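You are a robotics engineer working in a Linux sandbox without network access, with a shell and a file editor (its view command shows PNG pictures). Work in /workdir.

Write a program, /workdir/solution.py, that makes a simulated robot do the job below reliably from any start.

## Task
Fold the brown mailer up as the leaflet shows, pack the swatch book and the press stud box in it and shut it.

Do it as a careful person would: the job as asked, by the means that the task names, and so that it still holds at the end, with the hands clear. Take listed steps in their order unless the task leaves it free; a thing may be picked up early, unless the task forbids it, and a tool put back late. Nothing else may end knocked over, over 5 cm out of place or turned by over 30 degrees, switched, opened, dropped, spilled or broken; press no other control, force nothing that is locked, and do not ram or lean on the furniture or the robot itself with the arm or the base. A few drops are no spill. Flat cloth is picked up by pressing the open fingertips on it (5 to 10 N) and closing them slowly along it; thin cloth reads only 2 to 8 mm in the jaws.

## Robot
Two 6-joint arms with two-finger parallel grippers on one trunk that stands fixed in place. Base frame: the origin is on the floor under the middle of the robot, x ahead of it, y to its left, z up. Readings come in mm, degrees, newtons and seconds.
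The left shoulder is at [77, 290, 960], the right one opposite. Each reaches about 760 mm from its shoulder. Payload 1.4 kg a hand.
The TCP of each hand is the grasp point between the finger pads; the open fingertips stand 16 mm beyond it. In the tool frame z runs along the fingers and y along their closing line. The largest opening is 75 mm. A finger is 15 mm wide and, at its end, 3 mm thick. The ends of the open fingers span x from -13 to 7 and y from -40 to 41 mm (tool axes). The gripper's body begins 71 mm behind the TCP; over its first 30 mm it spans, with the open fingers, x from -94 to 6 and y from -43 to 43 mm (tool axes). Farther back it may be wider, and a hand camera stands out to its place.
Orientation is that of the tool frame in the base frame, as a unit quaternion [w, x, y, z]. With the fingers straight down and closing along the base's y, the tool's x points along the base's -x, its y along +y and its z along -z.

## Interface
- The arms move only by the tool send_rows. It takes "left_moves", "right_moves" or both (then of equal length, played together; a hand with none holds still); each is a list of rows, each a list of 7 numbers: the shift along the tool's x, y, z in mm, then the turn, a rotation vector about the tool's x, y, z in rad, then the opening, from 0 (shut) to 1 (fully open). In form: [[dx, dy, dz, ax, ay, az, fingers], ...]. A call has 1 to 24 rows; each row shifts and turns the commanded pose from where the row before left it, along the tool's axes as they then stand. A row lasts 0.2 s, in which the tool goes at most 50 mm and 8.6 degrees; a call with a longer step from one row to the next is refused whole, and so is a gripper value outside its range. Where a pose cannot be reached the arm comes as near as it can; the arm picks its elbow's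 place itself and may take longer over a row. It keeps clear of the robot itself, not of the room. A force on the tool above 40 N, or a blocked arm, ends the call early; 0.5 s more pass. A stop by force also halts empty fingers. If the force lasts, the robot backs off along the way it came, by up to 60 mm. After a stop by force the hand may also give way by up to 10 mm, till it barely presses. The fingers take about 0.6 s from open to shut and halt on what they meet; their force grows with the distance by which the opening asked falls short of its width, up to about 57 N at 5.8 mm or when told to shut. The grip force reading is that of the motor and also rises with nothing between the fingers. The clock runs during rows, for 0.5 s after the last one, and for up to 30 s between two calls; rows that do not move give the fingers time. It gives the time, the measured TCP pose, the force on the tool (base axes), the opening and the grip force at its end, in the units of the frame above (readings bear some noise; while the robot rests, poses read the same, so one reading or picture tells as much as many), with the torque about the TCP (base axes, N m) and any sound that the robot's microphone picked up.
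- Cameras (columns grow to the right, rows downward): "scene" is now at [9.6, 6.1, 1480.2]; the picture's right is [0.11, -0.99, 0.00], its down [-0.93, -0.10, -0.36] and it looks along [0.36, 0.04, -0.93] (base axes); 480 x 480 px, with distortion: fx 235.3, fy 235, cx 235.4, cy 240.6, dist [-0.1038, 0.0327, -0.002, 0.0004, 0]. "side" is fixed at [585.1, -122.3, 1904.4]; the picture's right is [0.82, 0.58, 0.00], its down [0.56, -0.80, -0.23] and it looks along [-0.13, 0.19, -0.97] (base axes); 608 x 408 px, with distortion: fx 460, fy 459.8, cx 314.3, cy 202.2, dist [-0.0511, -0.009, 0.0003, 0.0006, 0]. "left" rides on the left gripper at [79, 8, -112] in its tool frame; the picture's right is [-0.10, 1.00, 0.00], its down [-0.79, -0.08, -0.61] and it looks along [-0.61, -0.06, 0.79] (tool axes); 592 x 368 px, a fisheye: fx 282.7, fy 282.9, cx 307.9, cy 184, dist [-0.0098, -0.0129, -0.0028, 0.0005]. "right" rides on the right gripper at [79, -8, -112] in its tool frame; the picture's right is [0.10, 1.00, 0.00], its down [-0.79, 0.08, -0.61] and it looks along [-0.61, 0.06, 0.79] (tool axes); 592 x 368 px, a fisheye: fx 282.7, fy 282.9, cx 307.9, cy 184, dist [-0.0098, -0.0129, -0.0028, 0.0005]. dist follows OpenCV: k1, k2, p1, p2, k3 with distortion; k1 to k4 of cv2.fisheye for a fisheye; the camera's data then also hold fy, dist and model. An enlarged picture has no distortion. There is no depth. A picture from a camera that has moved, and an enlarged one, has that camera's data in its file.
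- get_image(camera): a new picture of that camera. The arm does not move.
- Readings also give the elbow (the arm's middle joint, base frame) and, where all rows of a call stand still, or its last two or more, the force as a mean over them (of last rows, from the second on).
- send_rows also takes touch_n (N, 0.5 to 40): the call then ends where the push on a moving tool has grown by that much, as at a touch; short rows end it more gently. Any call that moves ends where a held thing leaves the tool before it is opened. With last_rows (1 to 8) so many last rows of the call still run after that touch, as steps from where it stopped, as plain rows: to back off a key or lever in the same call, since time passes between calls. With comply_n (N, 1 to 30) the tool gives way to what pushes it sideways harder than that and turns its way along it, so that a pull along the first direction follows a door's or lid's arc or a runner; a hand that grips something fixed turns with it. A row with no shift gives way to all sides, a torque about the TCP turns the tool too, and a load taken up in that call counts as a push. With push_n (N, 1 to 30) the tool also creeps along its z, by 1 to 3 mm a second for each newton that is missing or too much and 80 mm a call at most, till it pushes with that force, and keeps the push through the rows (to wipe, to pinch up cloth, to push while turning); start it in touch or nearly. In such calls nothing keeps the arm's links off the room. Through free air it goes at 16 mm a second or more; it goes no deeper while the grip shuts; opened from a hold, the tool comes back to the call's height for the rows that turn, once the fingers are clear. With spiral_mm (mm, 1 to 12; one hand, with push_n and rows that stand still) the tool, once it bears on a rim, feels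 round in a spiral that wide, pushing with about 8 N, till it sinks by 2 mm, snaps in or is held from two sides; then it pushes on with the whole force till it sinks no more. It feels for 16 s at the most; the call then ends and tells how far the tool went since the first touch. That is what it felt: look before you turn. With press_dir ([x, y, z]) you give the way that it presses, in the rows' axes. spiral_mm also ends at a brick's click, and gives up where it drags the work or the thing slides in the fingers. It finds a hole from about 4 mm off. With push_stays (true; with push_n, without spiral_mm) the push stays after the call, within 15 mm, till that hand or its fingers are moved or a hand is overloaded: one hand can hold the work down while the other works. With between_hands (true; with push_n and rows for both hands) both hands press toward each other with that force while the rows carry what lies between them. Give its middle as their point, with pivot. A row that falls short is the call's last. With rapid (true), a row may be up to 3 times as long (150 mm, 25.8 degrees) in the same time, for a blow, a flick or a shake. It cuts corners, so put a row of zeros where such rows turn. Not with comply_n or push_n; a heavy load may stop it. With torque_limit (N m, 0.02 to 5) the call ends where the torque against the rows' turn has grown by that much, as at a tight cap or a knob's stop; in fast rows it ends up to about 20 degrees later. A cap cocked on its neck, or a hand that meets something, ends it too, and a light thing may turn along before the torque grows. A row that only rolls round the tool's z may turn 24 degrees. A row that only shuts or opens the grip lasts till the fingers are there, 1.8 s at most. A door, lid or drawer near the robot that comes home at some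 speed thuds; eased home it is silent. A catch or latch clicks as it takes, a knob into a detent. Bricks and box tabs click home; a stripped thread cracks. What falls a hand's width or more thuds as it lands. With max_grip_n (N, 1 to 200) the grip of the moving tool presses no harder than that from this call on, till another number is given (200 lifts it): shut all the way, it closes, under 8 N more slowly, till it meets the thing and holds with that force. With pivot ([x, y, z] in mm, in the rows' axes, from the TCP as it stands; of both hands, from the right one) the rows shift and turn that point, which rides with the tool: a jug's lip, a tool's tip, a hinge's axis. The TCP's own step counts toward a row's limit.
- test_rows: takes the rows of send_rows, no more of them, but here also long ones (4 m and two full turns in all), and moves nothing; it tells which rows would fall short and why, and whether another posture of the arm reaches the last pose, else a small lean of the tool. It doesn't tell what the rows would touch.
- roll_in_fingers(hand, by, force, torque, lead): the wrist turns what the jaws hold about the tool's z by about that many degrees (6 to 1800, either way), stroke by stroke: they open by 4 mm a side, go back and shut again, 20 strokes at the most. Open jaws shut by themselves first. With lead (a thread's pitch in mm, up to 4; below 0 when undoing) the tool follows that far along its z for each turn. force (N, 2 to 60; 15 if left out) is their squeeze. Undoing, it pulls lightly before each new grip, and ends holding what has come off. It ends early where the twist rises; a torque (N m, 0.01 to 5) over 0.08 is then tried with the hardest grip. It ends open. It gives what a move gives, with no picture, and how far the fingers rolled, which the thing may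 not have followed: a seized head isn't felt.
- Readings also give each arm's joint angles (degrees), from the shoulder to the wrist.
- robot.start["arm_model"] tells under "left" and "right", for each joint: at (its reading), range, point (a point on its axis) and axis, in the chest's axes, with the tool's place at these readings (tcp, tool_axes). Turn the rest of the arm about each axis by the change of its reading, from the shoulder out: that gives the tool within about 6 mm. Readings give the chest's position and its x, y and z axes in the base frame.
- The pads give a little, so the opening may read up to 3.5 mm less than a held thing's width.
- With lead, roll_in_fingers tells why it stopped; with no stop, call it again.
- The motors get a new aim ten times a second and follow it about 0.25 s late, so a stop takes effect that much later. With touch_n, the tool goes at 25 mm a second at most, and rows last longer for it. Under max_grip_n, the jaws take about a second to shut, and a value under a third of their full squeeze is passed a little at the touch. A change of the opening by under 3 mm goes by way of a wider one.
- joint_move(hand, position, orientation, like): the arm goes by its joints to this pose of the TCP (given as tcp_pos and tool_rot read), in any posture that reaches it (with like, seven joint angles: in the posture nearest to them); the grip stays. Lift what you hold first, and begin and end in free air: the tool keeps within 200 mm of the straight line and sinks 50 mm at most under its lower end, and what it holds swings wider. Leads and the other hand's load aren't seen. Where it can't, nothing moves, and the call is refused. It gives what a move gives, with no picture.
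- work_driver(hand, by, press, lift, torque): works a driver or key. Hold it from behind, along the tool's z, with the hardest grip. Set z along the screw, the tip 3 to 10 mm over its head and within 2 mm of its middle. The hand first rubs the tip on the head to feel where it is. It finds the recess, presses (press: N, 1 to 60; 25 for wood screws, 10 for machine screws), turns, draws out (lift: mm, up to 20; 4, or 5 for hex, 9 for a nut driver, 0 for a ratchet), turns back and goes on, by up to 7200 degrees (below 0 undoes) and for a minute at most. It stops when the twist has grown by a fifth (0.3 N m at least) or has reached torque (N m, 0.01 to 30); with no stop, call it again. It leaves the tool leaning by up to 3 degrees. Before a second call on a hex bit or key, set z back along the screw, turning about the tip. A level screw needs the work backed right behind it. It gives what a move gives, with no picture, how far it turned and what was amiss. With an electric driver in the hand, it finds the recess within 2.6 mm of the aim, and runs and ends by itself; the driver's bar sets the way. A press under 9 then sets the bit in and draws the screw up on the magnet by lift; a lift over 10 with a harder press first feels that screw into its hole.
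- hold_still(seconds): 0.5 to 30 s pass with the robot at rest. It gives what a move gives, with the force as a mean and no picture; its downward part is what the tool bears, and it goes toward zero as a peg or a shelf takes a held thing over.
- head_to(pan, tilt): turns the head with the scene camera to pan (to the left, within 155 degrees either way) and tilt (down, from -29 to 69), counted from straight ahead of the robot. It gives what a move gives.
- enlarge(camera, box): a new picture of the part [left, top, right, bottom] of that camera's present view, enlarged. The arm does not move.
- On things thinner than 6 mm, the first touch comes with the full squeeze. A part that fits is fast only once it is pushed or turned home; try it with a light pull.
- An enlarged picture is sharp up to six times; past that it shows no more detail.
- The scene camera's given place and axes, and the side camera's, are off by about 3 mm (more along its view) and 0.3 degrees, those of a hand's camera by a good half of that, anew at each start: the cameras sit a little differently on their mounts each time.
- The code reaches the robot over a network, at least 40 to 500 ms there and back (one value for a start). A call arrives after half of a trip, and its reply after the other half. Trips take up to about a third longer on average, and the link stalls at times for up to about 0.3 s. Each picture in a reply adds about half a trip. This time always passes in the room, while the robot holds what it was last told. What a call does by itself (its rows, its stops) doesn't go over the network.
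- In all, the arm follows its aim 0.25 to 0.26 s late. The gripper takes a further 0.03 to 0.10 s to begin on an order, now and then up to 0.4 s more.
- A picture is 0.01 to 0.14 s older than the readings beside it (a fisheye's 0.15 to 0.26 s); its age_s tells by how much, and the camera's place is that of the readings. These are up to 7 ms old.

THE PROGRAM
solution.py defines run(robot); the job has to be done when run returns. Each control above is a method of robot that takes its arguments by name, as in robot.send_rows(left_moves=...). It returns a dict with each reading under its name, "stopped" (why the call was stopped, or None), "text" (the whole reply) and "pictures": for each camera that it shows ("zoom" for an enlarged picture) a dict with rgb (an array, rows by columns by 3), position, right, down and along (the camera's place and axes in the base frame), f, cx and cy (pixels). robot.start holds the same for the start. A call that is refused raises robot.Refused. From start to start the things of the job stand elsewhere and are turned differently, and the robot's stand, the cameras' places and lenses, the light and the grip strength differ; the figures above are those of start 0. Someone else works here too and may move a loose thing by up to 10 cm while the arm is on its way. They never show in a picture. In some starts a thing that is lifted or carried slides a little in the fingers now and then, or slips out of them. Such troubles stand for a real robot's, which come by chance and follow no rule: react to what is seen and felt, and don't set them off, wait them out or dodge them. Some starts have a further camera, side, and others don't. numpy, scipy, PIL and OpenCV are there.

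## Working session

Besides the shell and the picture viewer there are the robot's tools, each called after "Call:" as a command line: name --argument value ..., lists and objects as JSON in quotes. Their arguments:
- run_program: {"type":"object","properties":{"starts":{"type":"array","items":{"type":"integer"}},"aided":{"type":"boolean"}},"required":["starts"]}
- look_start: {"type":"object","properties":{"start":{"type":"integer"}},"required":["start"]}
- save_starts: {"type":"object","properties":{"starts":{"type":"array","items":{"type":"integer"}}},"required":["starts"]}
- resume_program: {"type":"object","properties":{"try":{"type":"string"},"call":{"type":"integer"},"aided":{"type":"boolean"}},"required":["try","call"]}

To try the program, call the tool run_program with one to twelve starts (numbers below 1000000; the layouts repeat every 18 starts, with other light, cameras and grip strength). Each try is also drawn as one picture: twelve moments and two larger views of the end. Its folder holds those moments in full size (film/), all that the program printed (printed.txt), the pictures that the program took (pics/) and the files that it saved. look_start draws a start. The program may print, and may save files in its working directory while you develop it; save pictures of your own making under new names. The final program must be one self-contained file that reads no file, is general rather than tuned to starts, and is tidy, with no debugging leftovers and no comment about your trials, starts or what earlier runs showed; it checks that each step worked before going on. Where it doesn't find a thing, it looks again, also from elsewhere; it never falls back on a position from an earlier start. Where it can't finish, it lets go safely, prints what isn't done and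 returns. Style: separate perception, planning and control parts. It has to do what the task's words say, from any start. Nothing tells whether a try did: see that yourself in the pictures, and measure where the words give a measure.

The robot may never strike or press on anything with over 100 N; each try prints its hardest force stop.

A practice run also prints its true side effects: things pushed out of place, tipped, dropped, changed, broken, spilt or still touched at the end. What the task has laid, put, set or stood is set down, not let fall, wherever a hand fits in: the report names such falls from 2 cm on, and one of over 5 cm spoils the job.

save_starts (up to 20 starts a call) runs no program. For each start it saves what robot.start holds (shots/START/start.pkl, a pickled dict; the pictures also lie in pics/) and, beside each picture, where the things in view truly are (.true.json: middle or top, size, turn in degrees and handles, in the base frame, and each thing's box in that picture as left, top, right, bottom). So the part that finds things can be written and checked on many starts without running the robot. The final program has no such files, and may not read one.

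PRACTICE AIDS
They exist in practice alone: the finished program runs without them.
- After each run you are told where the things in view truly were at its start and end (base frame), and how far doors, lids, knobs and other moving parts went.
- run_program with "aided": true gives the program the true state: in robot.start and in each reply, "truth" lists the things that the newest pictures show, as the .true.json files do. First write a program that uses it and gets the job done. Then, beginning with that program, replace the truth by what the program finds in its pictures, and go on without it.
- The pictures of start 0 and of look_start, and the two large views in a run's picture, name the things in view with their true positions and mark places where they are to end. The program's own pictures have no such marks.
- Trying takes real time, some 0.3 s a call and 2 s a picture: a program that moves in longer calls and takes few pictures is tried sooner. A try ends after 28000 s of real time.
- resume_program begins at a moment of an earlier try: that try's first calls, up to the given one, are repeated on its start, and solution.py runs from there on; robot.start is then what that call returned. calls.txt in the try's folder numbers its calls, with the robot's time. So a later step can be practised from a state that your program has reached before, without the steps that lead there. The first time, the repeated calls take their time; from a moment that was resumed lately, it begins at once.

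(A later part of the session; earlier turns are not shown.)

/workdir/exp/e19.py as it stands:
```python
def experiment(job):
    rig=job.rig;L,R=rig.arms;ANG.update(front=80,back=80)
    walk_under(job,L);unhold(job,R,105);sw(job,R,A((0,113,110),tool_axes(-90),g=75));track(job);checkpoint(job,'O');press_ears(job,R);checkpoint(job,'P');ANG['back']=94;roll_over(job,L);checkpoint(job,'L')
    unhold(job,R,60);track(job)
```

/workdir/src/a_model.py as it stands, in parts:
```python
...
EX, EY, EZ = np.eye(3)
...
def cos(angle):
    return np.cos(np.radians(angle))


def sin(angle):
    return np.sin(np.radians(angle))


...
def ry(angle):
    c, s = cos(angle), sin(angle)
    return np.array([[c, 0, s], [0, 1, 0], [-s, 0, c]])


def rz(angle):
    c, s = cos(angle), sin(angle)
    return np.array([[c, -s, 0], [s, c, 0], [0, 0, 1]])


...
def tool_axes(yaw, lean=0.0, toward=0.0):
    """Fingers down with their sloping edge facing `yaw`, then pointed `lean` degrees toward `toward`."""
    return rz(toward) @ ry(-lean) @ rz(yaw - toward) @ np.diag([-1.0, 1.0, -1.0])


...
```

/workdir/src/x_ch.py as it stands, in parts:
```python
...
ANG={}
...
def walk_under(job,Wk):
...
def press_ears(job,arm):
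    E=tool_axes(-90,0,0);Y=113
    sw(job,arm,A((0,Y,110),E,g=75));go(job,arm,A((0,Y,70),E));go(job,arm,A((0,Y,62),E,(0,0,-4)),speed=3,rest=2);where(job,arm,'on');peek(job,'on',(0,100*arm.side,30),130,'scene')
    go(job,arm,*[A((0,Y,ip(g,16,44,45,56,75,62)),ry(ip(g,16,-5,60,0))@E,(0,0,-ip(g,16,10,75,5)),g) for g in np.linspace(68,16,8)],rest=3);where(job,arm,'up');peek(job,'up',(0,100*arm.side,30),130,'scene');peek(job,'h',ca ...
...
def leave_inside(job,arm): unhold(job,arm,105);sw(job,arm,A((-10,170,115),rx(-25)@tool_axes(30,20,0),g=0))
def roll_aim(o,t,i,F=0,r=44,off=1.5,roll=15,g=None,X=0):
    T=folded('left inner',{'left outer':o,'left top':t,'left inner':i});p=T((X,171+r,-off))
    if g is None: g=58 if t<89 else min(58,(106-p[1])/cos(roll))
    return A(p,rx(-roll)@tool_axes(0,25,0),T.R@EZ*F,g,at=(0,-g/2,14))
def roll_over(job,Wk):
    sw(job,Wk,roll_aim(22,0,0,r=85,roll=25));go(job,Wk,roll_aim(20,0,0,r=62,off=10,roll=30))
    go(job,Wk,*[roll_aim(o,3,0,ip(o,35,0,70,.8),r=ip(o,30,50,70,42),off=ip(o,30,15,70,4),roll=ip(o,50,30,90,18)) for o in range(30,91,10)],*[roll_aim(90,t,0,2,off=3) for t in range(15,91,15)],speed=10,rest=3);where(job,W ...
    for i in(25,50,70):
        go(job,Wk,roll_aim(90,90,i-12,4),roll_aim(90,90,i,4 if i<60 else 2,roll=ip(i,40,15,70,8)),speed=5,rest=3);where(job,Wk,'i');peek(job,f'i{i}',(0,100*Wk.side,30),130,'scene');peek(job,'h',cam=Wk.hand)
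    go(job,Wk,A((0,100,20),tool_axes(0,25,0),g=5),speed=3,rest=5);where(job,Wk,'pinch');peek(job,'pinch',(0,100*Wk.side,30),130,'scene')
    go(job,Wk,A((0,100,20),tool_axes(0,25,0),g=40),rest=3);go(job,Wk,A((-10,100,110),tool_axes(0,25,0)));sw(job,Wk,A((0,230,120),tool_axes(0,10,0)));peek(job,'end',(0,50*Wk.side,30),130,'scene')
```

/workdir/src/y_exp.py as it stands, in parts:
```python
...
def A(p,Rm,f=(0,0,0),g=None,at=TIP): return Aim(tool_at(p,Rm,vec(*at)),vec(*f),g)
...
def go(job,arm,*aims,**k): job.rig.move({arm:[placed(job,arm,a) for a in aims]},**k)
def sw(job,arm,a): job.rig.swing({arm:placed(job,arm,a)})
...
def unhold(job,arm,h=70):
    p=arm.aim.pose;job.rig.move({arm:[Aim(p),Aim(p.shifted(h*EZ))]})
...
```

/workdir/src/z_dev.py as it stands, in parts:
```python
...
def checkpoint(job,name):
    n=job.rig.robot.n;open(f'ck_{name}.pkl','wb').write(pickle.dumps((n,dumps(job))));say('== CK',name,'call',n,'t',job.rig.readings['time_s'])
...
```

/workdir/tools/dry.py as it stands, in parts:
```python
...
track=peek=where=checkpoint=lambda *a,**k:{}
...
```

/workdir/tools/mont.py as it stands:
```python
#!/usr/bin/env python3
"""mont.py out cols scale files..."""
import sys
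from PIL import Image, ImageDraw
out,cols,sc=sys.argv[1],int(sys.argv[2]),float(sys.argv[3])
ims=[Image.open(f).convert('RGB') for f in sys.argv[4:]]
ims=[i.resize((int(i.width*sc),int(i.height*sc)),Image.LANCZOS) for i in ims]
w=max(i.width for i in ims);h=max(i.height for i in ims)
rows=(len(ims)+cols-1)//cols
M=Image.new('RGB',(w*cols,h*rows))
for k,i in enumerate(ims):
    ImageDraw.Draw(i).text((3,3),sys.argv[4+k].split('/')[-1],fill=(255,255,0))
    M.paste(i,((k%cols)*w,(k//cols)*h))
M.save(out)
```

```bash
cd /workdir && cat src/b_see.py tools/dry.py tools/build.py tools/last.sh tools/lib.py; cat runs/027_start13/out.txt; ls runs/027_start13
```

```text
# =============================================================================
# Perception
# =============================================================================

class View:
    """A picture with its camera's model and pose."""

    def __init__(self, picture, pose=None):
        self.data = picture
        self.rgb = np.asarray(picture["rgb"], np.float32)
        if pose is None:
            axes = np.column_stack([picture["right"], picture["down"], picture["along"]])
            pose = Pose(picture["position"], Rotation.from_matrix(axes).as_matrix())
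        self.pose = pose

    def project(self, points, pose=None):
        local = (pose or self.pose).inv()(points)
        x, y, z = local[..., 0], local[..., 1], local[..., 2]
        data = self.data
        if data.get("model") == "fisheye":
            r = np.hypot(x, y) + 1e-9
            t = np.minimum(np.arctan2(r, z), 1.5)
            k, t2 = data["dist"], t * t
            gain = t * (1 + t2 * (k[0] + t2 * (k[1] + t2 * (k[2] + t2 * k[3])))) / r
            x, y = x * gain, y * gain
        else:
            z = np.maximum(z, 1.0)
            x, y = x / z, y / z
            if data.get("dist") is not None:
                k1, k2, p1, p2, k3 = data["dist"]
                r2 = x * x + y * y
                gain = 1 + r2 * (k1 + r2 * (k2 + r2 * k3))
                x, y = (x * gain + 2 * p1 * x * y + p2 * (r2 + 2 * x * x),
                        y * gain + p1 * (r2 + 2 * y * y) + 2 * p2 * x * y)
        return np.stack([x * data["f"] + data["cx"], y * data.get("fy", data["f"]) + data["cy"]], -1)

    def shows(self, pixels, border=3):
        rows, columns = self.rgb.shape[:2]
        return np.all((pixels >= border) & (pixels <= (columns - 1 - border, rows - 1 - border)), axis=-1)


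def sample(image, pixels):
    pixels = pixels.astype(np.float32)
    return cv2.remap(image, pixels[..., 0], pixels[..., 1], cv2.INTER_LINEAR, borderMode=cv2.BORDER_REPLICATE)


def warmth(rgb):
    """High on brown card, near zero on grey, below zero on blue; shadows change it little."""
    return (rgb[..., 0] - rgb[..., 2]) / (rgb.mean(-1) + 12)


def redness(rgb):
    """Near zero on card and on grey, high on red-brown."""
    return (rgb[..., 0] - 2 * rgb[..., 1] + rgb[..., 2]) / (rgb.mean(-1) + 12)


def image_normals(view, points, normals, tangents, pose=None):
    """Pixels of edge points, and the unit directions across the edges in the picture."""
    pixels = view.project(points, pose)
    along = view.project(points + tangents, pose) - pixels
    across = unit(np.stack([along[:, 1], -along[:, 0]], 1))
    outward = ((view.project(points + normals, pose) - pixels) * across).sum(1)
    return pixels, across * np.where(outward < 0, -1, 1)[:, None]


def card_edge_offsets(view, pixels, across, reach):
    """How far along `across` the card gives way to the table, and where that was found at all."""
    light = view.rgb.mean(-1)
    steps = np.arange(-reach - 3, reach + 3.01, 0.25)
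    lines = pixels[:, None] + steps[None, :, None] * across[:, None]
    warm = sample(cv2.GaussianBlur(warmth(view.rgb), (0, 0), 0.7), lines)
    lit = sample(light, lines)
    plausible = (lit[:, :-24] > 35) & (lit[:, 24:] > 0.45 * lit[:, :-24]) & (warm[:, :-24] - warm[:, 24:] > 0.22)
    score = np.where(plausible, warm[:, 6:-18] - warm[:, 18:-6], 0)
    best = score.argmax(1)
    found = (score.max(1) > 0.13) & (best > 0) & (best < score.shape[1] - 1) & view.shows(pixels)
    rough = steps[best + 12]
    fine = rough[:, None] + np.arange(-3, 3.01, 0.5)
    colours = sample(view.rgb, pixels[:, None] + fine[..., None] * across[:, None])
    card, ground = colours[:, :2].mean(1), colours[:, -2:].mean(1)
    only_card = card - ground * ((card * ground).sum(1) / ((ground * ground).sum(1) + 1))[:, None]
    share = (colours * only_card[:, None]).sum(2) / ((card * only_card).sum(1) + 1e-3)[:, None]
    return rough + np.clip((share[:, 2:-2].mean(1) - 0.5) * 4.5, -1, 1), found


def robust_step(jacobian, offsets, prior, x, reach):
    """One outlier-proof Gauss-Newton step toward measured edge offsets."""
    step = np.zeros(len(x))
    for i in range(8):
        left = offsets - jacobian @ step
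        weight = 1 / (1 + (left / max(0.5, reach * 0.7 ** i / 2)) ** 2) ** 2
        information = jacobian.T @ (jacobian * weight[:, None])
        step = np.linalg.solve(information + prior, jacobian.T @ (weight * offsets) - prior @ x)
    return step, information, int((np.abs(offsets - jacobian @ step) < 0.8).sum())


def fit_blank(view, blank, spread, reaches):
    """Fits the flat blank's outline to a view.

    Returns the blank's pose, the information on its six nudges, and the count of edge points that agree.
    """
    flat, flat_normals = edge_samples(OUTLINE)
    faces_camera = ((blank.inv()(view.pose.p) - flat) * flat_normals).sum(1) > 0
    flat[:, 2] = np.where(faces_camera, 0.5, CARD)
    x = np.zeros(6)
    for reach in reaches:
        pose = blank.nudged(x)
        normals = flat_normals @ pose.R.T
        pixels, across = image_normals(view, pose(flat), normals, np.cross(EZ, normals))
        offsets, found = card_edge_offsets(view, pixels, across, reach)
        jacobian = np.stack([((view.project(blank.nudged(x + 0.01 * e)(flat)) - pixels) * across).sum(1) / 0.01
                             for e in np.eye(6)], 1)
        prior = np.diag(1 / np.square(spread)) * (reach / 3) ** 2 * (2 if reach > 10 else 0.1)
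        step, information, agreeing = robust_step(jacobian[found], offsets[found], prior, x, reach)
        x = x + step
    return blank.nudged(x), information, agreeing


def top_view(view, xs, ys, z):
    """The picture laid out on a level plane, rows along x and columns along y, and what of it is in view."""
    grid = np.stack(np.meshgrid(xs, ys, [z], indexing="ij"), -1)[:, :, 0]
    pixels = view.project(grid)
    return sample(view.rgb, pixels), view.shows(pixels)


def search_blank(view, cell=5.0):
    """The rough pose of the flat blank anywhere on the table, and how well it matches (1 is perfect)."""
    xs, ys = np.arange(-160, 1000, cell), np.arange(-760, 760, cell)
    rgb, shown = top_view(view, xs, ys, TABLE_Z)
    warm = warmth(rgb)
    middle = warm[np.ix_((xs > 280) & (xs < 720), np.abs(ys) < 400)]
    grey, brown = np.percentile(middle, (25, 93))
    card = np.clip((warm - grey) / max(brown - grey, 0.25), 0, 1) * (redness(rgb) < 0.22) * shown
    half = int(330 / cell)
    best = (-1, None)
    for heading in range(-180, 180, 4):
        corners = OUTLINE @ rz(heading)[:2, :2].T / cell + half
        inside = cv2.fillPoly(np.zeros((2 * half + 1,) * 2, np.float32), [np.int32(corners[:, ::-1] * 16)], 1, shift=4)
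        rim = cv2.dilate(inside, np.ones((9, 9))) - inside
        score = cv2.matchTemplate(card.astype(np.float32), inside / inside.sum() - rim / rim.sum(), cv2.TM_CCORR)
        row, column = np.unravel_index(score.argmax(), score.shape)
        if score[row, column] > best[0]:
            best = (score[row, column], on_table(xs[row + half], ys[column + half], heading))
    return best[1], best[0]


def fingertip_pixel(view, near):
    """The end of a dark fingertip against a plain bright ground, or None."""
    u0, v0 = np.round(near).astype(int) - (22, 18)
    patch = cv2.resize(view.rgb[v0:v0 + 36, u0:u0 + 44].mean(-1), None, fx=4, fy=4, interpolation=cv2.INTER_CUBIC)
    dark, bright = np.percentile(patch[-24:], 8), np.median(patch[:60])
    if bright < 1.8 * dark or np.percentile(patch[:20], 3) < 0.7 * bright:
        return None
    labels = cv2.connectedComponents((patch < (dark + bright) / 2).astype(np.uint8))[1]
    v, u = np.nonzero(labels == np.bincount(labels[-1], minlength=2)[1:].argmax() + 1)
    if not len(v):
        return None
    return vec(u0 + (u[v < v.min() + 12].mean() + 0.5) / 4 - 0.5, v0 + v.min() / 4 - 0.5)


def fit_arm_errors(hand, shots, blank):
    """Calibrates an arm from (joint readings, slack, picture) shots of the flat blank, fingers shut.

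    Returns the errors and the count of shots that agree with them.
    """
    errors = ArmErrors(hand)
    corner = vec(6.2, 0, 16)
    tips = [fingertip_pixel(view, view.project(corner))
            for view in (View(picture, errors.camera) for _, _, picture in shots)]
    tips = [tip for tip in tips if tip is not None]
    lens = View(shots[0][2])
    wobble = np.diag(np.square([0.5, 0.5, 0.4, 0.12, 0.12, 0.12]))
    sightings = {}

    def misfit(guess, i):
        in_camera, whiten = sightings[i]
        return whiten @ (guess.tool(*shots[i][:2]) @ guess.camera @ in_camera).minus(blank)

    def residuals(params):
        guess = ArmErrors(hand, params)
        parts = [(params - guess.EXPECTED) / guess.SPREAD] + [misfit(guess, i) for i in sightings]
        if tips:
            parts.append((lens.project(corner, guess.camera) - np.median(tips, axis=0)) / 0.4)
        return np.concatenate(parts)

    for again in (False, True):
        for i, (q, slack, picture) in enumerate(shots):
            view = View(picture, errors.tool(q, slack) @ errors.camera)
            reaches = (8, 5, 3, 3) if again else (40, 30, 20, 12, 8, 5, 3, 3)
            seen, information, agreeing = fit_blank(view, blank, (25, 25, 15, 4, 4, 4), reaches)
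            sightings.pop(i, None)
            if agreeing > 80:
                doubt = np.linalg.inv(information / 0.4 ** 2 + 1e-3 * np.eye(6)) + wobble
                sightings[i] = (view.pose.inv() @ seen, np.linalg.cholesky(np.linalg.inv(doubt)).T)
            if i == len(shots) - 1 or (not again and len(sightings) <= 2):
                errors = ArmErrors(hand, least_squares(residuals, errors.params, loss="soft_l1", f_scale=2.5,
                                                       x_scale=errors.SPREAD, ftol=1e-4).x)
    return errors, sum(np.linalg.norm(misfit(errors, i)) < 8 for i in sightings)

#!/usr/bin/env python3
"""dry.py exp [run ck]: margins and clearances of an experiment's moves"""
import sys,glob,pickle,inspect
from scipy.spatial import cKDTree
exec(''.join(open(f).read() for f in sorted(glob.glob('/workdir/src/[a-z]_*.py'))))
exec(compile(open(sys.argv[1]).read(),'exp','exec'))
def grid(a,b,st=9): return np.stack(np.meshgrid(*[np.linspace(u,v,2+int(abs(v-u)/st)) for u,v in zip(a,b)]),-1).reshape(-1,3)
def tube(a,b,r):
    a,b=vec(*a),vec(*b);d=unit(b-a);u=unit(np.cross(d,(.3,.5,.8)));v=np.cross(d,u);t=np.arange(0,360,20)
    return (np.linspace(a,b,2+int(np.linalg.norm(b-a)/12))[:,None]+r*(cos(t)[:,None]*u+sin(t)[:,None]*v)).reshape(-1,3)
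def cloud(arm,pose=None):
    pose=pose or arm.aim.pose
    g=arm.aim.opening;s=arm.side;P=[]
    for z in np.arange(16,-72,-5):
        for k in(1,-1): P.append(grid((ip(-z,-16,-6,40,-58,55,-95),k*g/2,z),(6,k*min(45,g/2+ip(-z,-16,3,18,7,55,22)),z),6))
    P+=[grid((-97,-45,-101),(7,45,-71)),tube((-44,0,-101),(-44,0,-200),30),grid((68,8*s-15,-135),(98,8*s+15,-105)),tube((0,0,-115),(75,8*s,-120),5)]
    pts,ax,_=arm_chain(arm.hand,inverse(arm.hand,pose)[0])
    return np.vstack([pose(np.vstack(P)),tube(pts[4],pts[4]+ax[4]*s*95,30),tube(pts[4],pts[3],36),tube(pts[3],pts[2],32)])
def boxcloud():
    P=[];N=[]
    for n,(_,_,_,poly) in PANELS.items():
        g=grid((*poly.min(0),1.4),(*poly.max(0),1.4),5);g=g[[cv2.pointPolygonTest(poly.astype('f'),tuple(p[:2]),False)>=0 for p in g]]
        g=job.box(folded(n,ANG)(g));g=g[g[:,2]>746];P.append(g);N+=[n]*len(g)
    return np.vstack(P+[[0,0,0]]),N+['']
def play(self,paths,rest=0):
    m=99;hc=hh=999;lo=999;n=max(map(len,paths.values()));wq=None;jump=0;plate=999;BP,BN=boxcloud();BT=cKDTree(BP);near=(99,);leaf=99
    for i in range(n):
        for arm,p in paths.items():
            a=p[min(i,len(p)-1)];q,mm=arm.errors.joints(a.pose,a.force);jump=max(jump,np.abs(q-arm.goal_joints).max());arm.goal_joints=q;arm.command=forward(arm.hand,q+SERVO_GIVE*push_torques(arm.hand,q,a.force))
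            if mm<m: m=mm;wq=q
            arm.aim=Aim(a.pose,a.force,arm.aim.opening if a.opening is None else a.opening)
        C={a:cloud(a) for a in self.arms}
        for a in paths:
            loc=a.aim.pose.inv()(C[a]);far=np.linalg.norm(loc[:,[0,2]]-(0,16),axis=1)>45;d,j=BT.query(C[a][far]);k=d.argmin()
            if d[k]<near[0]: near=(round(d[k]),BN[j[k]],loc[far][k].round())
        c=C[self.left];leaf=min(leaf,np.max([(500+.5*(c[:,2]-740)-c[:,0])*.9,200-c[:,1],c[:,2]-1005],0).min()) if self.left in paths else 99
        hh=min(hh,cKDTree(C[self.left]).query(C[self.right],distance_upper_bound=99)[0].min(),99);lo=min(lo,*[C[a][:,2].min()-740 for a in paths])
        hc=min(hc,cKDTree(cloud(self.left,self.left.command)).query(cloud(self.right,self.right.command),distance_upper_bound=99)[0].min(),99)
        plate=min(plate,*[np.hypot(np.maximum(C[a][:,0]-170,0),np.maximum(abs(C[a][:,2]-870)-20,0)).min() for a in paths])
    ln=[f.lineno for f in inspect.stack() if f.filename=='exp'];self.T+=(n+rest)*.2+.8*((n+rest+23)//24)
    if m<8 or hh<15 or hc<20 or lo<-1.5 or jump>14 or plate<14 or near[0]<9 or leaf<15: print(ln,[a.hand[0] for a in paths],'margin %.0f'%m,wq.round(),'hands %.0f cmd %.0f low %.0f jump %.0f plate %.0f'%(hh,hc,lo,jump,plate),near if near[0]<9 else '','LEAF %.0f'%leaf if leaf<15 else '')
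Rig.play=play;Rig.T=0;Rig.call=lambda *a,**k:{'text':''}
Arm.pose=property(lambda s:s.aim.pose)
track=peek=where=checkpoint=lambda *a,**k:{}
DRY=True
n,b=pickle.load(open(glob.glob(f'/workdir/runs/{sys.argv[2]}*')[0]+f'/ck_{sys.argv[3]}.pkl','rb'));job=loads(b)
experiment(job);print('dry ok, time',round(job.rig.T))
#!/usr/bin/env python3
"""build.py exp_file [run ckname]  -> solution.py (dev build)"""
import sys,glob,zlib,base64,pickle
src=''.join(open(f).read() for f in sorted(glob.glob('/workdir/src/[a-z]_*.py')))
st=''
if len(sys.argv)>2:
    run=glob.glob(f'/workdir/runs/{sys.argv[2]}*')[0];b=open(f'{run}/ck_{sys.argv[3]}.pkl','rb').read();print('resume',run.split('/')[-1],'call',pickle.loads(b)[0]);st=base64.b64encode(zlib.compress(b)).decode()
code=src+f'\nSTATE="{st}"\n'+open(sys.argv[1]).read()
compile(code,'solution.py','exec');open('/workdir/solution.py','w').write(code)
#!/bin/bash
# last.sh [cols scale [filter]] : print out.txt of newest run and montage its peeks
cd /workdir; R=$(ls -dt runs/*|head -1); echo $R $(date +%T); sed 's/  */ /g' $R/out.txt
F=$(ls $R/pk_*.jpg 2>/dev/null | grep -E "${3:-.}"); [ -n "$F" ] && tools/mont.py pics/m.png ${1:-4} ${2:-0.6} $F
import sys,glob,pickle,json
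exec(''.join(open(f).read() for f in sorted(glob.glob('/workdir/src/[a-z]_*.py'))))
[164] track [402.8 -16. ] 4.0 B=64 F=61 Lbe=73 Lfe=75 Li=2 Lo=43 Lt=9 lid=3 Rbe=73 Rfe=73
    l t90 tip [ 1.7 78.4 62.9] err [ 0.8 -0.4  4.9] F [ 0.5 -0.9 -4. ] w 55.2
[169] t90 box d[-3.  2.  1.] a0 t0 B=63 F=61 Lbe=116 Lfe=114 Li=40 Lo=100 Lt=40 Lw=1 Rbe=73 Rfe=73 lid=3
    l i tip [ 3.  75.9 56.2] err [ 2.2 -4.4 18.2] F [  3.9  -2.5 -14.1] w 52.4
[171] i25 box d[-3.  2.  1.] a0 t0 B=62 F=62 Lbe=119 Lfe=116 Li=59 Lo=102 Lt=31 Lw=1 Rbe=73 Rfe=73 lid=3
[172] h box d[-3.  2.  1.] a0 t0 B=62 F=62 Lbe=119 Lfe=116 Li=59 Lo=102 Lt=31 Lw=1 Rbe=73 Rfe=73 lid=3
    l i tip [ 3.8 75.8 56.8] err [ 3.  -9.8 32.5] F [  7.8  -5.5 -23.5] w 44.8
[174] i50 box d[-3.  2.  1.] a0 t0 B=62 F=62 Lbe=117 Lfe=115 Li=74 Lo=102 Lt=20 Lw=1 Rbe=73 Rfe=73 lid=3
[175] h box d[-3.  2.  1.] a0 t0 B=62 F=62 Lbe=117 Lfe=115 Li=74 Lo=102 Lt=20 Lw=1 Rbe=73 Rfe=73 lid=3
    l i tip [ 4.4 80.  61.4] err [  3.6 -12.2  43. ] F [  9.9  -6.6 -26. ] w 32.8
[177] i70 box d[-3.  2.  1.] a0 t0 B=63 F=62 Lbe=116 Lfe=114 Li=82 Lo=101 Lt=13 Lw=1 Rbe=73 Rfe=73 lid=3
[178] h box d[-3.  2.  1.] a0 t0 B=63 F=62 Lbe=116 Lfe=114 Li=82 Lo=101 Lt=13 Lw=1 Rbe=73 Rfe=73 lid=3
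    l pinch tip [ 6.9 86.  66.7] err [  6.9 -14.   46.7] F [  9.5  -7.1 -25.2] w 17.6
[180] pinch box d[-3.  1.  1.] a0 t0 B=63 F=63 Lbe=116 Lfe=114 Li=85 Lo=101 Lt=11 Lw=1 Rbe=73 Rfe=73 lid=3
[184] end box d[-2.  1.  1.] a0 t0 B=64 F=63 Lbe=73 Lfe=75 Li=46 Lo=54 Lt=20 Rbe=73 Rfe=73 lid=3
== CK L call 184 t 373.3
calls.txt
ck_L.pkl
film
film.png
log.pkl
out.txt
pics
pk_164_track.jpg
pk_169_t90.jpg
pk_171_i25.jpg
pk_172_h.jpg
pk_174_i50.jpg
pk_175_h.jpg
pk_177_i70.jpg
pk_178_h.jpg
pk_180_pinch.jpg
pk_184_end.jpg
printed.txt
solution.py
```

```bash
cd /workdir && tools/last.sh 4 0.5 | tail -3; python3 -c "import mujoco" ; pip list 2>/dev/null | head -50
```

```text
[180] pinch box d[-3. 1. 1.] a0 t0 B=63 F=63 Lbe=116 Lfe=114 Li=85 Lo=101 Lt=11 Lw=1 Rbe=73 Rfe=73 lid=3
[184] end box d[-2. 1. 1.] a0 t0 B=64 F=63 Lbe=73 Lfe=75 Li=46 Lo=54 Lt=20 Rbe=73 Rfe=73 lid=3
== CK L call 184 t 373.3
```

View /workdir/pics/m.png

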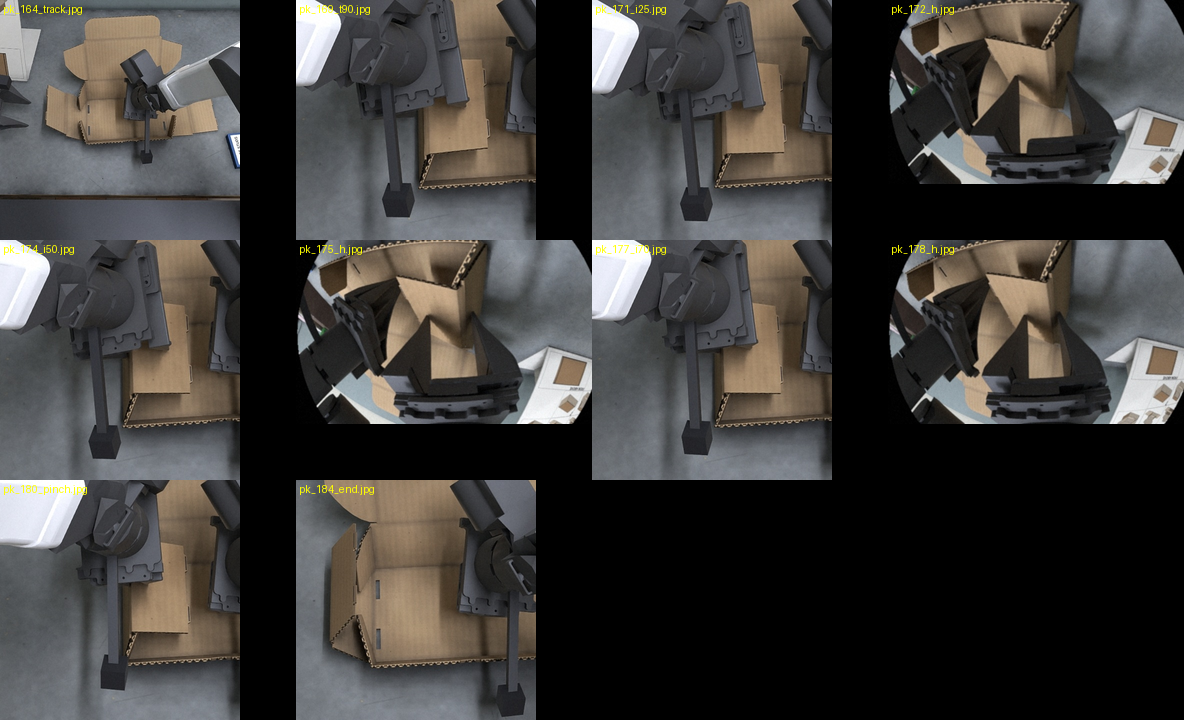

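```bash
cd /workdir && python3 - <<'E'
s=open('src/x_ch.py').read()
s=s.replace("E=tool_axes(-90,0,0);Y=113","E=tool_axes(90,14,-90);Y=113")
s=s.replace("tool_axes(0,25,0),T.R@EZ*F","tool_axes(0,33,0),T.R@EZ*F").replace("A((0,100,20),tool_axes(0,25,0)","A((-3,100,20),tool_axes(0,33,0)").replace("A((-10,100,110),tool_axes(0,25,0)","A((-20,100,110),tool_axes(0,33,0)").replace("g=None,X=0):","g=None,X=-3):")
open('src/x_ch.py','w').write(s)
open('exp/e19.py','w').write('''def experiment(job):
    rig=job.rig;L,R=rig.arms;ANG.update(front=80,back=80)
    walk_under(job,L);leave_inside(job,R);track(job);checkpoint(job,'O')
    press_ears(job,R);checkpoint(job,'P');ANG['back']=93
    roll_over(job,L);checkpoint(job,'L')
    unhold(job,R,60);track(job)
''')
E
tools/dry.py exp/e19.py 026 E | grep -E "margin|dry|Err"; tools/build.py exp/e19.py 026 E
```

```text
dry ok, time 65
resume 026_start13 call 152
```

Call:
resume_program --try "026_start13" --call 152 --aided true

```text
start 13: the program ran to its end; ended at 389 s after 39 calls; force stops 0; side effects: none; picture: runs/028_start13/film.png
truly, at the start (base frame, mm): brown mailer middle [373.0, 2.0, 741.0], turned -81.0 degrees; swatch book middle [355.0, 390.0, 748.0], turned 65.0 degrees; brown mailer inside top [377.0, 2.0, 743.0], turned -81.0 degrees; press stud box middle [308.0, -296.0, 749.0], turned 6.0 degrees; brown mailer left wall top middle [347.0, 168.0, 741.0], turned to 0.0 degrees (shut 90.0, open 0.0); brown mailer left inner wall middle [342.0, 200.0, 741.0], turned to 0.0 degrees (shut 90.0, open 0.0); brown mailer left outer wall middle [353.0, 134.0, 741.0], turned to -0.0 degrees (shut 90.0, open 0.0); brown mailer left back ear middle [441.0, 140.0, 741.0], turned to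 0.0 degrees (shut 90.0, open 0.0); brown mailer left front ear middle [267.0, 113.0, 741.0], turned to -0.0 degrees (shut 90.0, open 0.0); brown mailer right front ear middle [305.0, -136.0, 741.0], turned to -0.0 degrees (shut 90.0, open 0.0); brown mailer right outer wall middle [394.0, -131.0, 741.0], turned to -0.0 degrees (shut 90.0, open 0.0); brown mailer right wall top middle [399.0, -164.0, 741.0], turned to 0.0 degrees (shut 90.0, open 0.0); brown mailer front wall middle [285.0, -12.0, 741.0], turned to 0.0 degrees (shut 90.0, open 0.0); brown mailer left lid wing middle [532.0, 142.0, 741.0], turned to 0.0 degrees (shut 90.0, open 0.0); brown mailer right inner wall middle [404.0, -197.0, 741.0], turned to 0.0 degrees (shut 90.0, open 0.0); brown mailer back wall middle [462.0, 15.0, 741.0], turned to -0.0 degrees (shut 90.0, open 0.0)
truly, at the end (base frame, mm): brown mailer middle [391.0, -4.0, 741.0], turned -91.0 degrees; swatch book middle [356.0, 390.0, 748.0], turned 65.0 degrees; brown mailer inside top [395.0, -4.0, 743.0], turned -91.0 degrees; press stud box middle [308.0, -296.0, 749.0], turned 6.0 degrees; brown mailer right back ear middle [439.0, -114.0, 778.0], turned to 69.2 degrees (shut 90.0, open 0.0); brown mailer right lid wing middle [495.0, -120.0, 852.0], turned to 1.0 degrees (shut 90.0, open 0.0); brown mailer right front ear middle [341.0, -116.0, 777.0], turned to 60.8 degrees (shut 90.0, open 0.0); brown mailer left inner wall middle [393.0, 195.0, 760.0], turned to 0.3 degrees (shut 90.0, open 0.0); brown mailer right outer wall middle [390.0, -138.0, 741.0], turned to -0.0 degrees (shut 90.0, open 0.0); brown mailer right wall top middle [390.0, -172.0, 742.0], turned to 1.0 degrees (shut 90.0, open 0.0); brown mailer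 left wall top middle [393.0, 163.0, 753.0], turned to 0.1 degrees (shut 90.0, open 0.0); brown mailer right inner wall middle [389.0, -205.0, 743.0], turned to 1.1 degrees (shut 90.0, open 0.0); brown mailer lid middle [496.0, -5.0, 851.0], turned to 2.3 degrees (shut 90.0, open 0.0); brown mailer back wall middle [463.0, -5.0, 770.0], turned to 66.0 degrees (shut 90.0, open 0.0); brown mailer left front ear middle [345.0, 103.0, 778.0], turned to 75.4 degrees (shut 90.0, open 0.0); brown mailer left outer wall middle [393.0, 129.0, 747.0], turned to 10.5 degrees (shut 90.0, open 0.0)
truly, parts that move: brown mailer left wall top turns from 90 (shut) to 0 (open) degrees: 0 at the start, -0.6 to 8.1 on the way, 0.1 at the end; brown mailer left inner wall turns from 90 (shut) to 0 (open) degrees: 0 at the start, -0.1 to 7.1 on the way, 0.3 at the end; brown mailer left outer wall turns from 90 (shut) to 0 (open) degrees: -0 at the start, -0 to 64 on the way, 10.5 at the end; brown mailer left back ear turns from 90 (shut) to 0 (open) degrees: 0 at the start, -7 to 135.8 on the way, 70.8 at the end; brown mailer left front ear turns from 90 (shut) to 0 (open) degrees: -0 at the start, -0.8 to 139.4 on the way, 75.4 at the end; brown mailer right front ear turns from 90 (shut) to 0 (open) degrees: -0 at the start, -0 to 136.4 on the way, 60.8 at the end; brown mailer right outer wall turns from 90 (shut) to 0 (open) degrees: -0 at the start, -3.8 to 0.1 on the way, -0 at the end; brown mailer right wall top turns from 90 (shut) to 0 (open) degrees: 0 at the start, 0 to 2.9 on the way, 1 at the end
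```

```bash
cd /workdir && tools/last.sh 4 0.6 'track|on|up|outer|166|167|168'
```

```text
runs/028_start13 17:27:02
 l touch tip [ -1.6 248.5 1.9] err [-3.6 1.6 0.4] F [ 1.2 -3.8 -1. ] w 60.0
 l outer tip [ -1.7 147.9 98.9] err [-1.7 1.7 0.3] F [-0.2 -1.1 0.5] w 60.0
[158] outer box d[-3. 2. 1.] a0 t0 B=64 F=61 Lbe=76 Lfe=75 Li=7 Lo=64 Lt=8 Lw=1 Rbe=74 Rfe=74 lid=4
[162] track [398.8 -4. ] 3.0 Lbe=73 Lfe=75 Lo=30 Rbe=74 Rfe=74
== CK O call 162 t 344.4
 r on tip [ 8.8 -115.2 63.7] err [ 8.8 -2.2 1.7] F [-1. 0.8 -5.1] w 74.8
[166] on box d[-3. 2. 1.] a0 t0 B=64 F=68 Lfe=75 Li=1 Lo=30 Lt=1 Rbe=74 Rfe=73 Ri=1 Rt=1 Rw=1
 r up tip [ -20.4 -135.6 20.6] err [-20.4 -22.6 -23.4] F [-0.2 0.3 -0.5] w 16.2
[168] up box d[-6. 4. 1.] a-2 t0 F=68 Lbe=71 Lfe=75 Li=1 Lo=13 Lt=1 Rbe=69 Rfe=61 Ri=1 Rt=1 Rw=1
[169] h box d[-6. 4. 1.] a-2 t0 F=68 Lbe=71 Lfe=75 Li=1 Lo=13 Lt=1 Rbe=69 Rfe=61 Ri=1 Rt=1 Rw=1
== CK P call 169 t 353.8
 l t90 tip [-4.8 86.2 54.3] err [-2.8 7.3 -3.8] F [-0.2 -0. -1.2] w 55.0
[174] t90 box d[-6. 4. 1.] a-2 t0 F=69 Lbe=71 Lfe=75 Lo=12 Lw=1 Rbe=69 Rfe=61 Ri=1 Rt=1
 l i tip [-22. 103.9 18. ] err [-20.1 23.6 -20.1] F [ 0.2 0.1 -0.7] w 52.0
[176] i25 box d[-10. 3. 1.] a0 t0 B=69 F=69 Lbe=71 Lfe=70 Lo=13 Rbe=69 Rfe=61 Ri=1 Rt=1
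[177] h box d[-10. 3. 1.] a0 t0 B=69 F=69 Lbe=71 Lfe=70 Lo=13 Rbe=69 Rfe=61 Ri=1 Rt=1
 l i tip [-16.9 112.7 9.9] err [-15. 27. -14.6] F [ 0.5 -0.3 -1.4] w 40.8
[179] i50 box d[-12. 7. 1.] a-3 t0 F=68 Lbe=71 Lfe=70 Rbe=69 Rfe=61 Ri=1 Rt=1 Rw=1
[180] h box d[-12. 7. 1.] a-3 t0 F=68 Lbe=71 Lfe=70 Rbe=69 Rfe=61 Ri=1 Rt=1 Rw=1
 l i tip [-10.7 110.8 10.9] err [-8.8 18.7 -7.7] F [ 0.4 -0.5 -0.9] w 27.2
[182] i70 box d[-10. 3. 1.] a-4 t0 F=68 Lbe=71 Lfe=70 Lo=7 Rbe=69 Rfe=61 Ri=1 Rt=1 Rw=1
[183] h box d[-10. 3. 1.] a-4 t0 F=68 Lbe=71 Lfe=70 Lo=7 Rbe=69 Rfe=61 Ri=1 Rt=1 Rw=1
 l pinch tip [ -4.5 102.7 20. ] err [-1.5 2.7 0. ] F [ 0.7 -0.6 -0.1] w 4.6
[185] pinch box d[-9. 0. 1.] a-4 t0 B=66 F=67 Lbe=71 Lfe=85 Lo=10 Rbe=69 Rfe=61 Ri=1 Rt=1
[189] end box d[-9. 0. 1.] a-4 t0 B=66 F=67 Lfe=76 Lo=10 Rbe=69 Rfe=61 Ri=1 Rt=1 Rw=1
== CK L call 189 t 385.5
[191] track [393.8 -6. ] -1.0 B=66 Lfe=75 Lo=10 lid=2 Rbe=69 Rfe=61
```

View /workdir/pics/m.png

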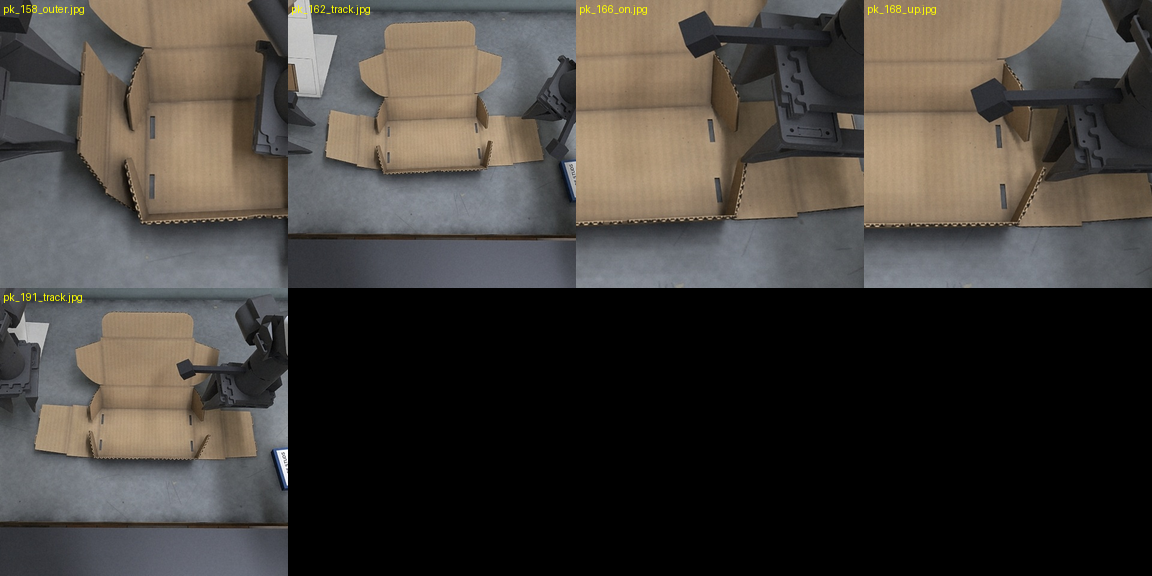

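```bash
cd /workdir && python3 - <<'E'
s=open('tools/sim.py').read()
s=s.replace("os.environ.setdefault('MUJOCO_GL','osmesa')","os.environ['MUJOCO_GL']='disable';os.environ['OMP_NUM_THREADS']=os.environ['OPENBLAS_NUM_THREADS']='1'")
a=s.index("    def render(");b=s.index("_R=None;TRACE")
s=s[:a]+'''    def render(s,pt,dist,az,el,px=330):
        from scipy.spatial import ConvexHull
        m,d=s.m,s.d;C=rz(az)@ry(-el);C=np.c_[-C[:,1],-C[:,2],C[:,0]];k=2*px/(dist/1.3);im=np.full((2*px,2*px,3),235,np.uint8);Z=np.full((2*px,2*px),1e9)
        for g in range(1,m.ngeom):
            z=m.geom_size[g];t=m.geom_type[g];i=m.geom_dataid[g]
            V=m.mesh_vert[m.mesh_vertadr[i]:][:m.mesh_vertnum[i]] if t==7 else z*(np.indices((2,2,2)).reshape(3,-1).T*2-1) if t==6 else np.array([(z[0]*cos(a),z[0]*sin(a),h*z[1]) for a in range(0,360,45) for h in(1,-1)])
            V=((V@d.geom_xmat[g].reshape(3,3).T+d.geom_xpos[g])*1000-pt)@C*k+px
            if (V[:,:2].max(0)<0).any() or (V[:,:2].min(0)>2*px).any(): continue
            for e in {tuple(e[:3].round(3)):e for e in ConvexHull(V).equations}.values():
                if e[2]>-.01: continue
                P=cv2.convexHull(np.int32(V[abs(V@e[:3]+e[3])<.05,:2].round()));mk=cv2.polylines(cv2.fillConvexPoly(np.zeros(Z.shape,np.uint8),P,2),[P],True,1);v,u=np.nonzero(mk);w=-(e[0]*u+e[1]*v+e[3])/e[2];ok=w<Z[v,u];v,u=v[ok],u[ok];Z[v,u]=w[ok]
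                im[v,u]=(m.geom_rgba[g,:3]*(115+45*(e[:3]@(.4,-.6,-.6)))*mk[v,u,None]).clip(0,255)
        return cv2.resize(im,(px,px),interpolation=cv2.INTER_AREA)
'''+s[b:].replace(";_R[1].close()","").replace("_R=None;","")
s=s.replace(".3 .33 .4 .75",".4 .45 .55 1")
open('tools/sim.py','w').write(s)
E
python3 /tmp/s1.py 2>&1 | tail -22
```

```text
    l t90 tip [-10.4  85.7  49.1] err [-8.5  6.8 -9.1] F [0. 0. 0.] w 55.3
t90: d[-0. -0.] a0 t0 F=61 B=63 Lfe=77 Lbe=77 Lo=35 Rfe=77 Rbe=77 
    l i tip [-21.5 100.1  19. ] err [-19.6  19.8 -19.1] F [0. 0. 0.] w 52.3
i25: d[-0. -0.] a0 t0 F=61 B=63 Lfe=77 Lbe=77 Lo=35 Rfe=77 Rbe=77 
    l i tip [-17.5 113.4   7.4] err [-15.6  27.8 -17.1] F [0. 0. 0.] w 40.9
i50: d[-0. -0.] a0 t0 F=61 B=63 Lfe=77 Lbe=77 Lo=35 Rfe=77 Rbe=77 
    l i tip [ -7.3 106.5  12.1] err [-5.4 14.4 -6.5] F [0. 0. 0.] w 27.5
i70: d[-0. -0.] a0 t0 F=61 B=63 Lfe=77 Lbe=77 Lo=35 Rfe=77 Rbe=77 
    l pinch tip [ -2.4 100.1  20.4] err [0.6 0.1 0.4] F [0. 0. 0.] w 5.0
pinch: d[-0. -0.] a0 t0 F=61 B=63 Lfe=77 Lbe=77 Lo=35 Rfe=77 Rbe=77 
end: d[-0. -0.] a0 t0 F=61 B=63 Lfe=77 Lbe=77 Lo=35 Rfe=77 Rbe=77 
3.5349161624908447 36.599999999998765
```

```bash
cd /workdir && python3 - <<'E'
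s=open('src/x_ch.py').read()
s=s.replace("sw(job,Wk,roll_aim(22,0,0,r=85,roll=25));","sw(job,Wk,roll_aim(35,0,0,r=105,roll=25));go(job,Wk,roll_aim(20,0,0,r=85,roll=25));")
open('src/x_ch.py','w').write(s)
E
python3 /tmp/s1.py 2>&1 | tail -22
```

```text
    l t90 tip [-10.4  85.7  49.1] err [-8.5  6.8 -9.1] F [0. 0. 0.] w 55.3
t90: d[-0. -0.] a0 t0 F=61 B=63 Lfe=77 Lbe=77 Lo=35 Rfe=77 Rbe=77 
    l i tip [-21.5 100.1  19. ] err [-19.6  19.8 -19.1] F [0. 0. 0.] w 52.3
i25: d[-0. -0.] a0 t0 F=61 B=63 Lfe=77 Lbe=77 Lo=35 Rfe=77 Rbe=77 
    l i tip [-17.5 113.4   7.4] err [-15.6  27.8 -17.1] F [0. 0. 0.] w 40.9
i50: d[-0. -0.] a0 t0 F=61 B=63 Lfe=77 Lbe=77 Lo=35 Rfe=77 Rbe=77 
    l i tip [ -7.3 106.5  12.1] err [-5.4 14.4 -6.5] F [0. 0. 0.] w 27.5
i70: d[-0. -0.] a0 t0 F=61 B=63 Lfe=77 Lbe=77 Lo=35 Rfe=77 Rbe=77 
    l pinch tip [ -2.4 100.1  20.4] err [0.6 0.1 0.4] F [0. 0. 0.] w 5.0
pinch: d[-0. -0.] a0 t0 F=61 B=63 Lfe=77 Lbe=77 Lo=35 Rfe=77 Rbe=77 
end: d[-0. -0.] a0 t0 F=61 B=63 Lfe=77 Lbe=77 Lo=35 Rfe=77 Rbe=77 
3.1889617443084717 37.70000000000011
```

View /workdir/pics/m.png

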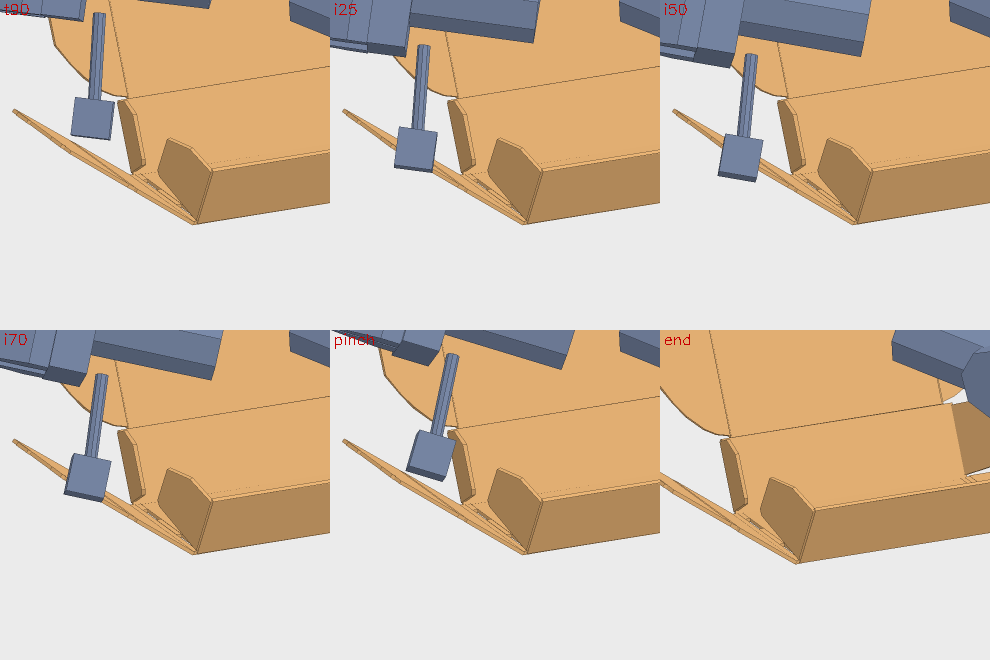

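```bash
cd /workdir && cat > /tmp/s0.py <<'E'
exec(open('/workdir/tools/sim.py').read())
job=new_job();s=job.rig.robot
for g in range(s.m.ngeom):
    n=s.m.body(s.m.geom_bodyid[g]).name
    if n.startswith('left') and ' ' not in n: print(n,s.m.geom_type[g],s.d.geom_xpos[g]*1000,s.m.geom_size[g]*1000,s.m.geom_contype[g])
x=xml();i=x.index('<body name="left_f1"');print(x[i:i+500])
E
python3 /tmp/s0.py; grep -n "x0,th" -A2 tools/sim.py
```

```text
left2 3 [ 259.3  321.1 1179.7] [32.  88.3  0. ] 2
left4 5 [ 391.2  335.  1082.3] [30.  47.5  0. ] 2
left_body 6 [ 336.6  410.  1082.2] [52. 45. 15.] 2
left_body 5 [ 342.3  345.7 1082.3] [30.  49.5  0. ] 2
left_cam 6 [ 214.4  362.9 1103.6] [15. 15. 15.] 2
left_cam 3 [ 258.7  370.1 1094.8] [ 5.  37.8  0. ] 2
left_f1 7 [ 293.6  485.9 1087.9] [ 3.5 19.2 30.6] 2
left_f1 7 [ 320.9  443.4 1092.2] [12.8 34.8 51.1] 2
left_f-1 7 [ 293.2  485.9 1083.9] [ 3.5 19.2 30.6] 2
left_f-1 7 [ 319.1  443.2 1074.9] [12.8 34.8 51.1] 2
<body name="left_f1" gravcomp="1"><joint name="leftf1" type="slide" axis="0 1 0" armature="2" damping="300"/><geom type="mesh" mesh="m20" class="hand" contype="2" conaffinity="5"/><geom type="mesh" mesh="m21" class="hand" contype="2" conaffinity="5"/></body><body name="left_f-1" gravcomp="1"><joint name="leftf-1" type="slide" axis="0 -1 0" armature="2" damping="300"/><geom type="mesh" mesh="m22" class="hand" contype="2" conaffinity="5"/><geom type="mesh" mesh="m23" class="hand" contype="2" conaf
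37:            P=[(x,k*y,z) for z,x0,th in((16,-7.5,2.8),(-18,-38,7),(-55,-80,22),(-71,-80,22)) for x in(x0,7.5) for y in(0,th)]
38-            t+=f'<body name="{h}_f{k}" gravcomp="1"><joint name="{h}f{k}" type="slide" axis="0 {k} 0" armature="2" damping="300"/>'+mesh(P[:8],H)+mesh(P[4:],H)+'</body>'
39-            act+=f'<position joint="{h}f{k}" kp="20000" forcerange="-57 57"/>'
```

```bash
cd /workdir && sed -i 's|<joint name="{h}{j}" axis=|<joint name="{h}{j}" ref="{90*(j==4)}" axis=|' tools/sim.py && python3 /tmp/s1.py 2>&1 | tail -22
```

```text
    l t90 tip [-0.9 83.5 57.9] err [ 1.   4.6 -0.2] F [ 0.1 -1.1 -2.6] w 55.3
t90: d[-0. -0.] a0 t0 F=62 B=63 Lfe=96 Lbe=96 Lo=90 Lt=42 Li=57 Rfe=77 Rbe=77  floor/right_f-1:19 Lfe/Lt:1 Lfe/Li:2 Lbe/Lt:1 Lbe/Li:2 Li/left_f-1:2
    l i tip [-1.6 80.8 37.8] err [ 0.3  0.5 -0.3] F [-0.2  1.3 -3.2] w 52.5
i25: d[-0. -0.] a0 t0 F=63 B=63 Lfe=89 Lbe=89 Lo=89 Lt=28 Li=95 Rfe=77 Rbe=77  floor/right_f-1:19 Lfe/Lt:5 Lfe/Li:16 Lbe/Lt:12 Lbe/Li:16 Lo/left_f1:1 Li/left_f-1:4
    l i tip [ 1.5 86.4 32.9] err [3.4 0.7 8.4] F [  4.6  -2.5 -12.8] w 41.6
i50: d[ 0. -0.] a-0 t0 F=63 B=63 Lfe=89 Lbe=89 Lo=89 Lt=24 Li=111 Rfe=77 Rbe=77  floor/right_f-1:19 Lfe/Lt:42 Lfe/Li:61 Lbe/Lt:49 Lbe/Li:69 Lo/left_f1:5 Li/left_f-1:11
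    l i tip [ 2.8 91.9 28.9] err [ 4.7 -0.2 10.4] F [ 3.  -0.2 -8.3] w 28.8
i70: d[ 0. -0.] a-0 t0 F=63 B=63 Lfe=89 Lbe=89 Lo=89 Lt=29 Li=122 Rfe=77 Rbe=77  floor/right_f-1:19 Lfe/Lo:4 Lfe/Lt:88 Lfe/Li:96 Lbe/Lo:4 Lbe/Lt:101 Lbe/Li:109 Lo/left_f1:13 Li/left_f-1:15
    l pinch tip [  3.1 102.8  25.7] err [6.1 2.8 5.7] F [ 1.3 -6.1 -0.9] w 6.9
pinch: d[ 0. -0.] a-0 t0 F=63 B=63 Lfe=89 Lbe=89 Lo=90 Lt=40 Li=140 Rfe=77 Rbe=77  floor/right_f-1:19 Lfe/Lt:150 Lfe/Li:113 Lbe/Lt:172 Lbe/Li:129 Lo/left_f1:20 Li/left_f-1:13
end: d[-0.  0.] a0 t0 F=63 B=63 Lfe=75 Lbe=74 Lo=40 Lt=18 Li=81 Rfe=77 Rbe=77  floor/right_f-1:19
8.30284571647644 37.70000000000011
```

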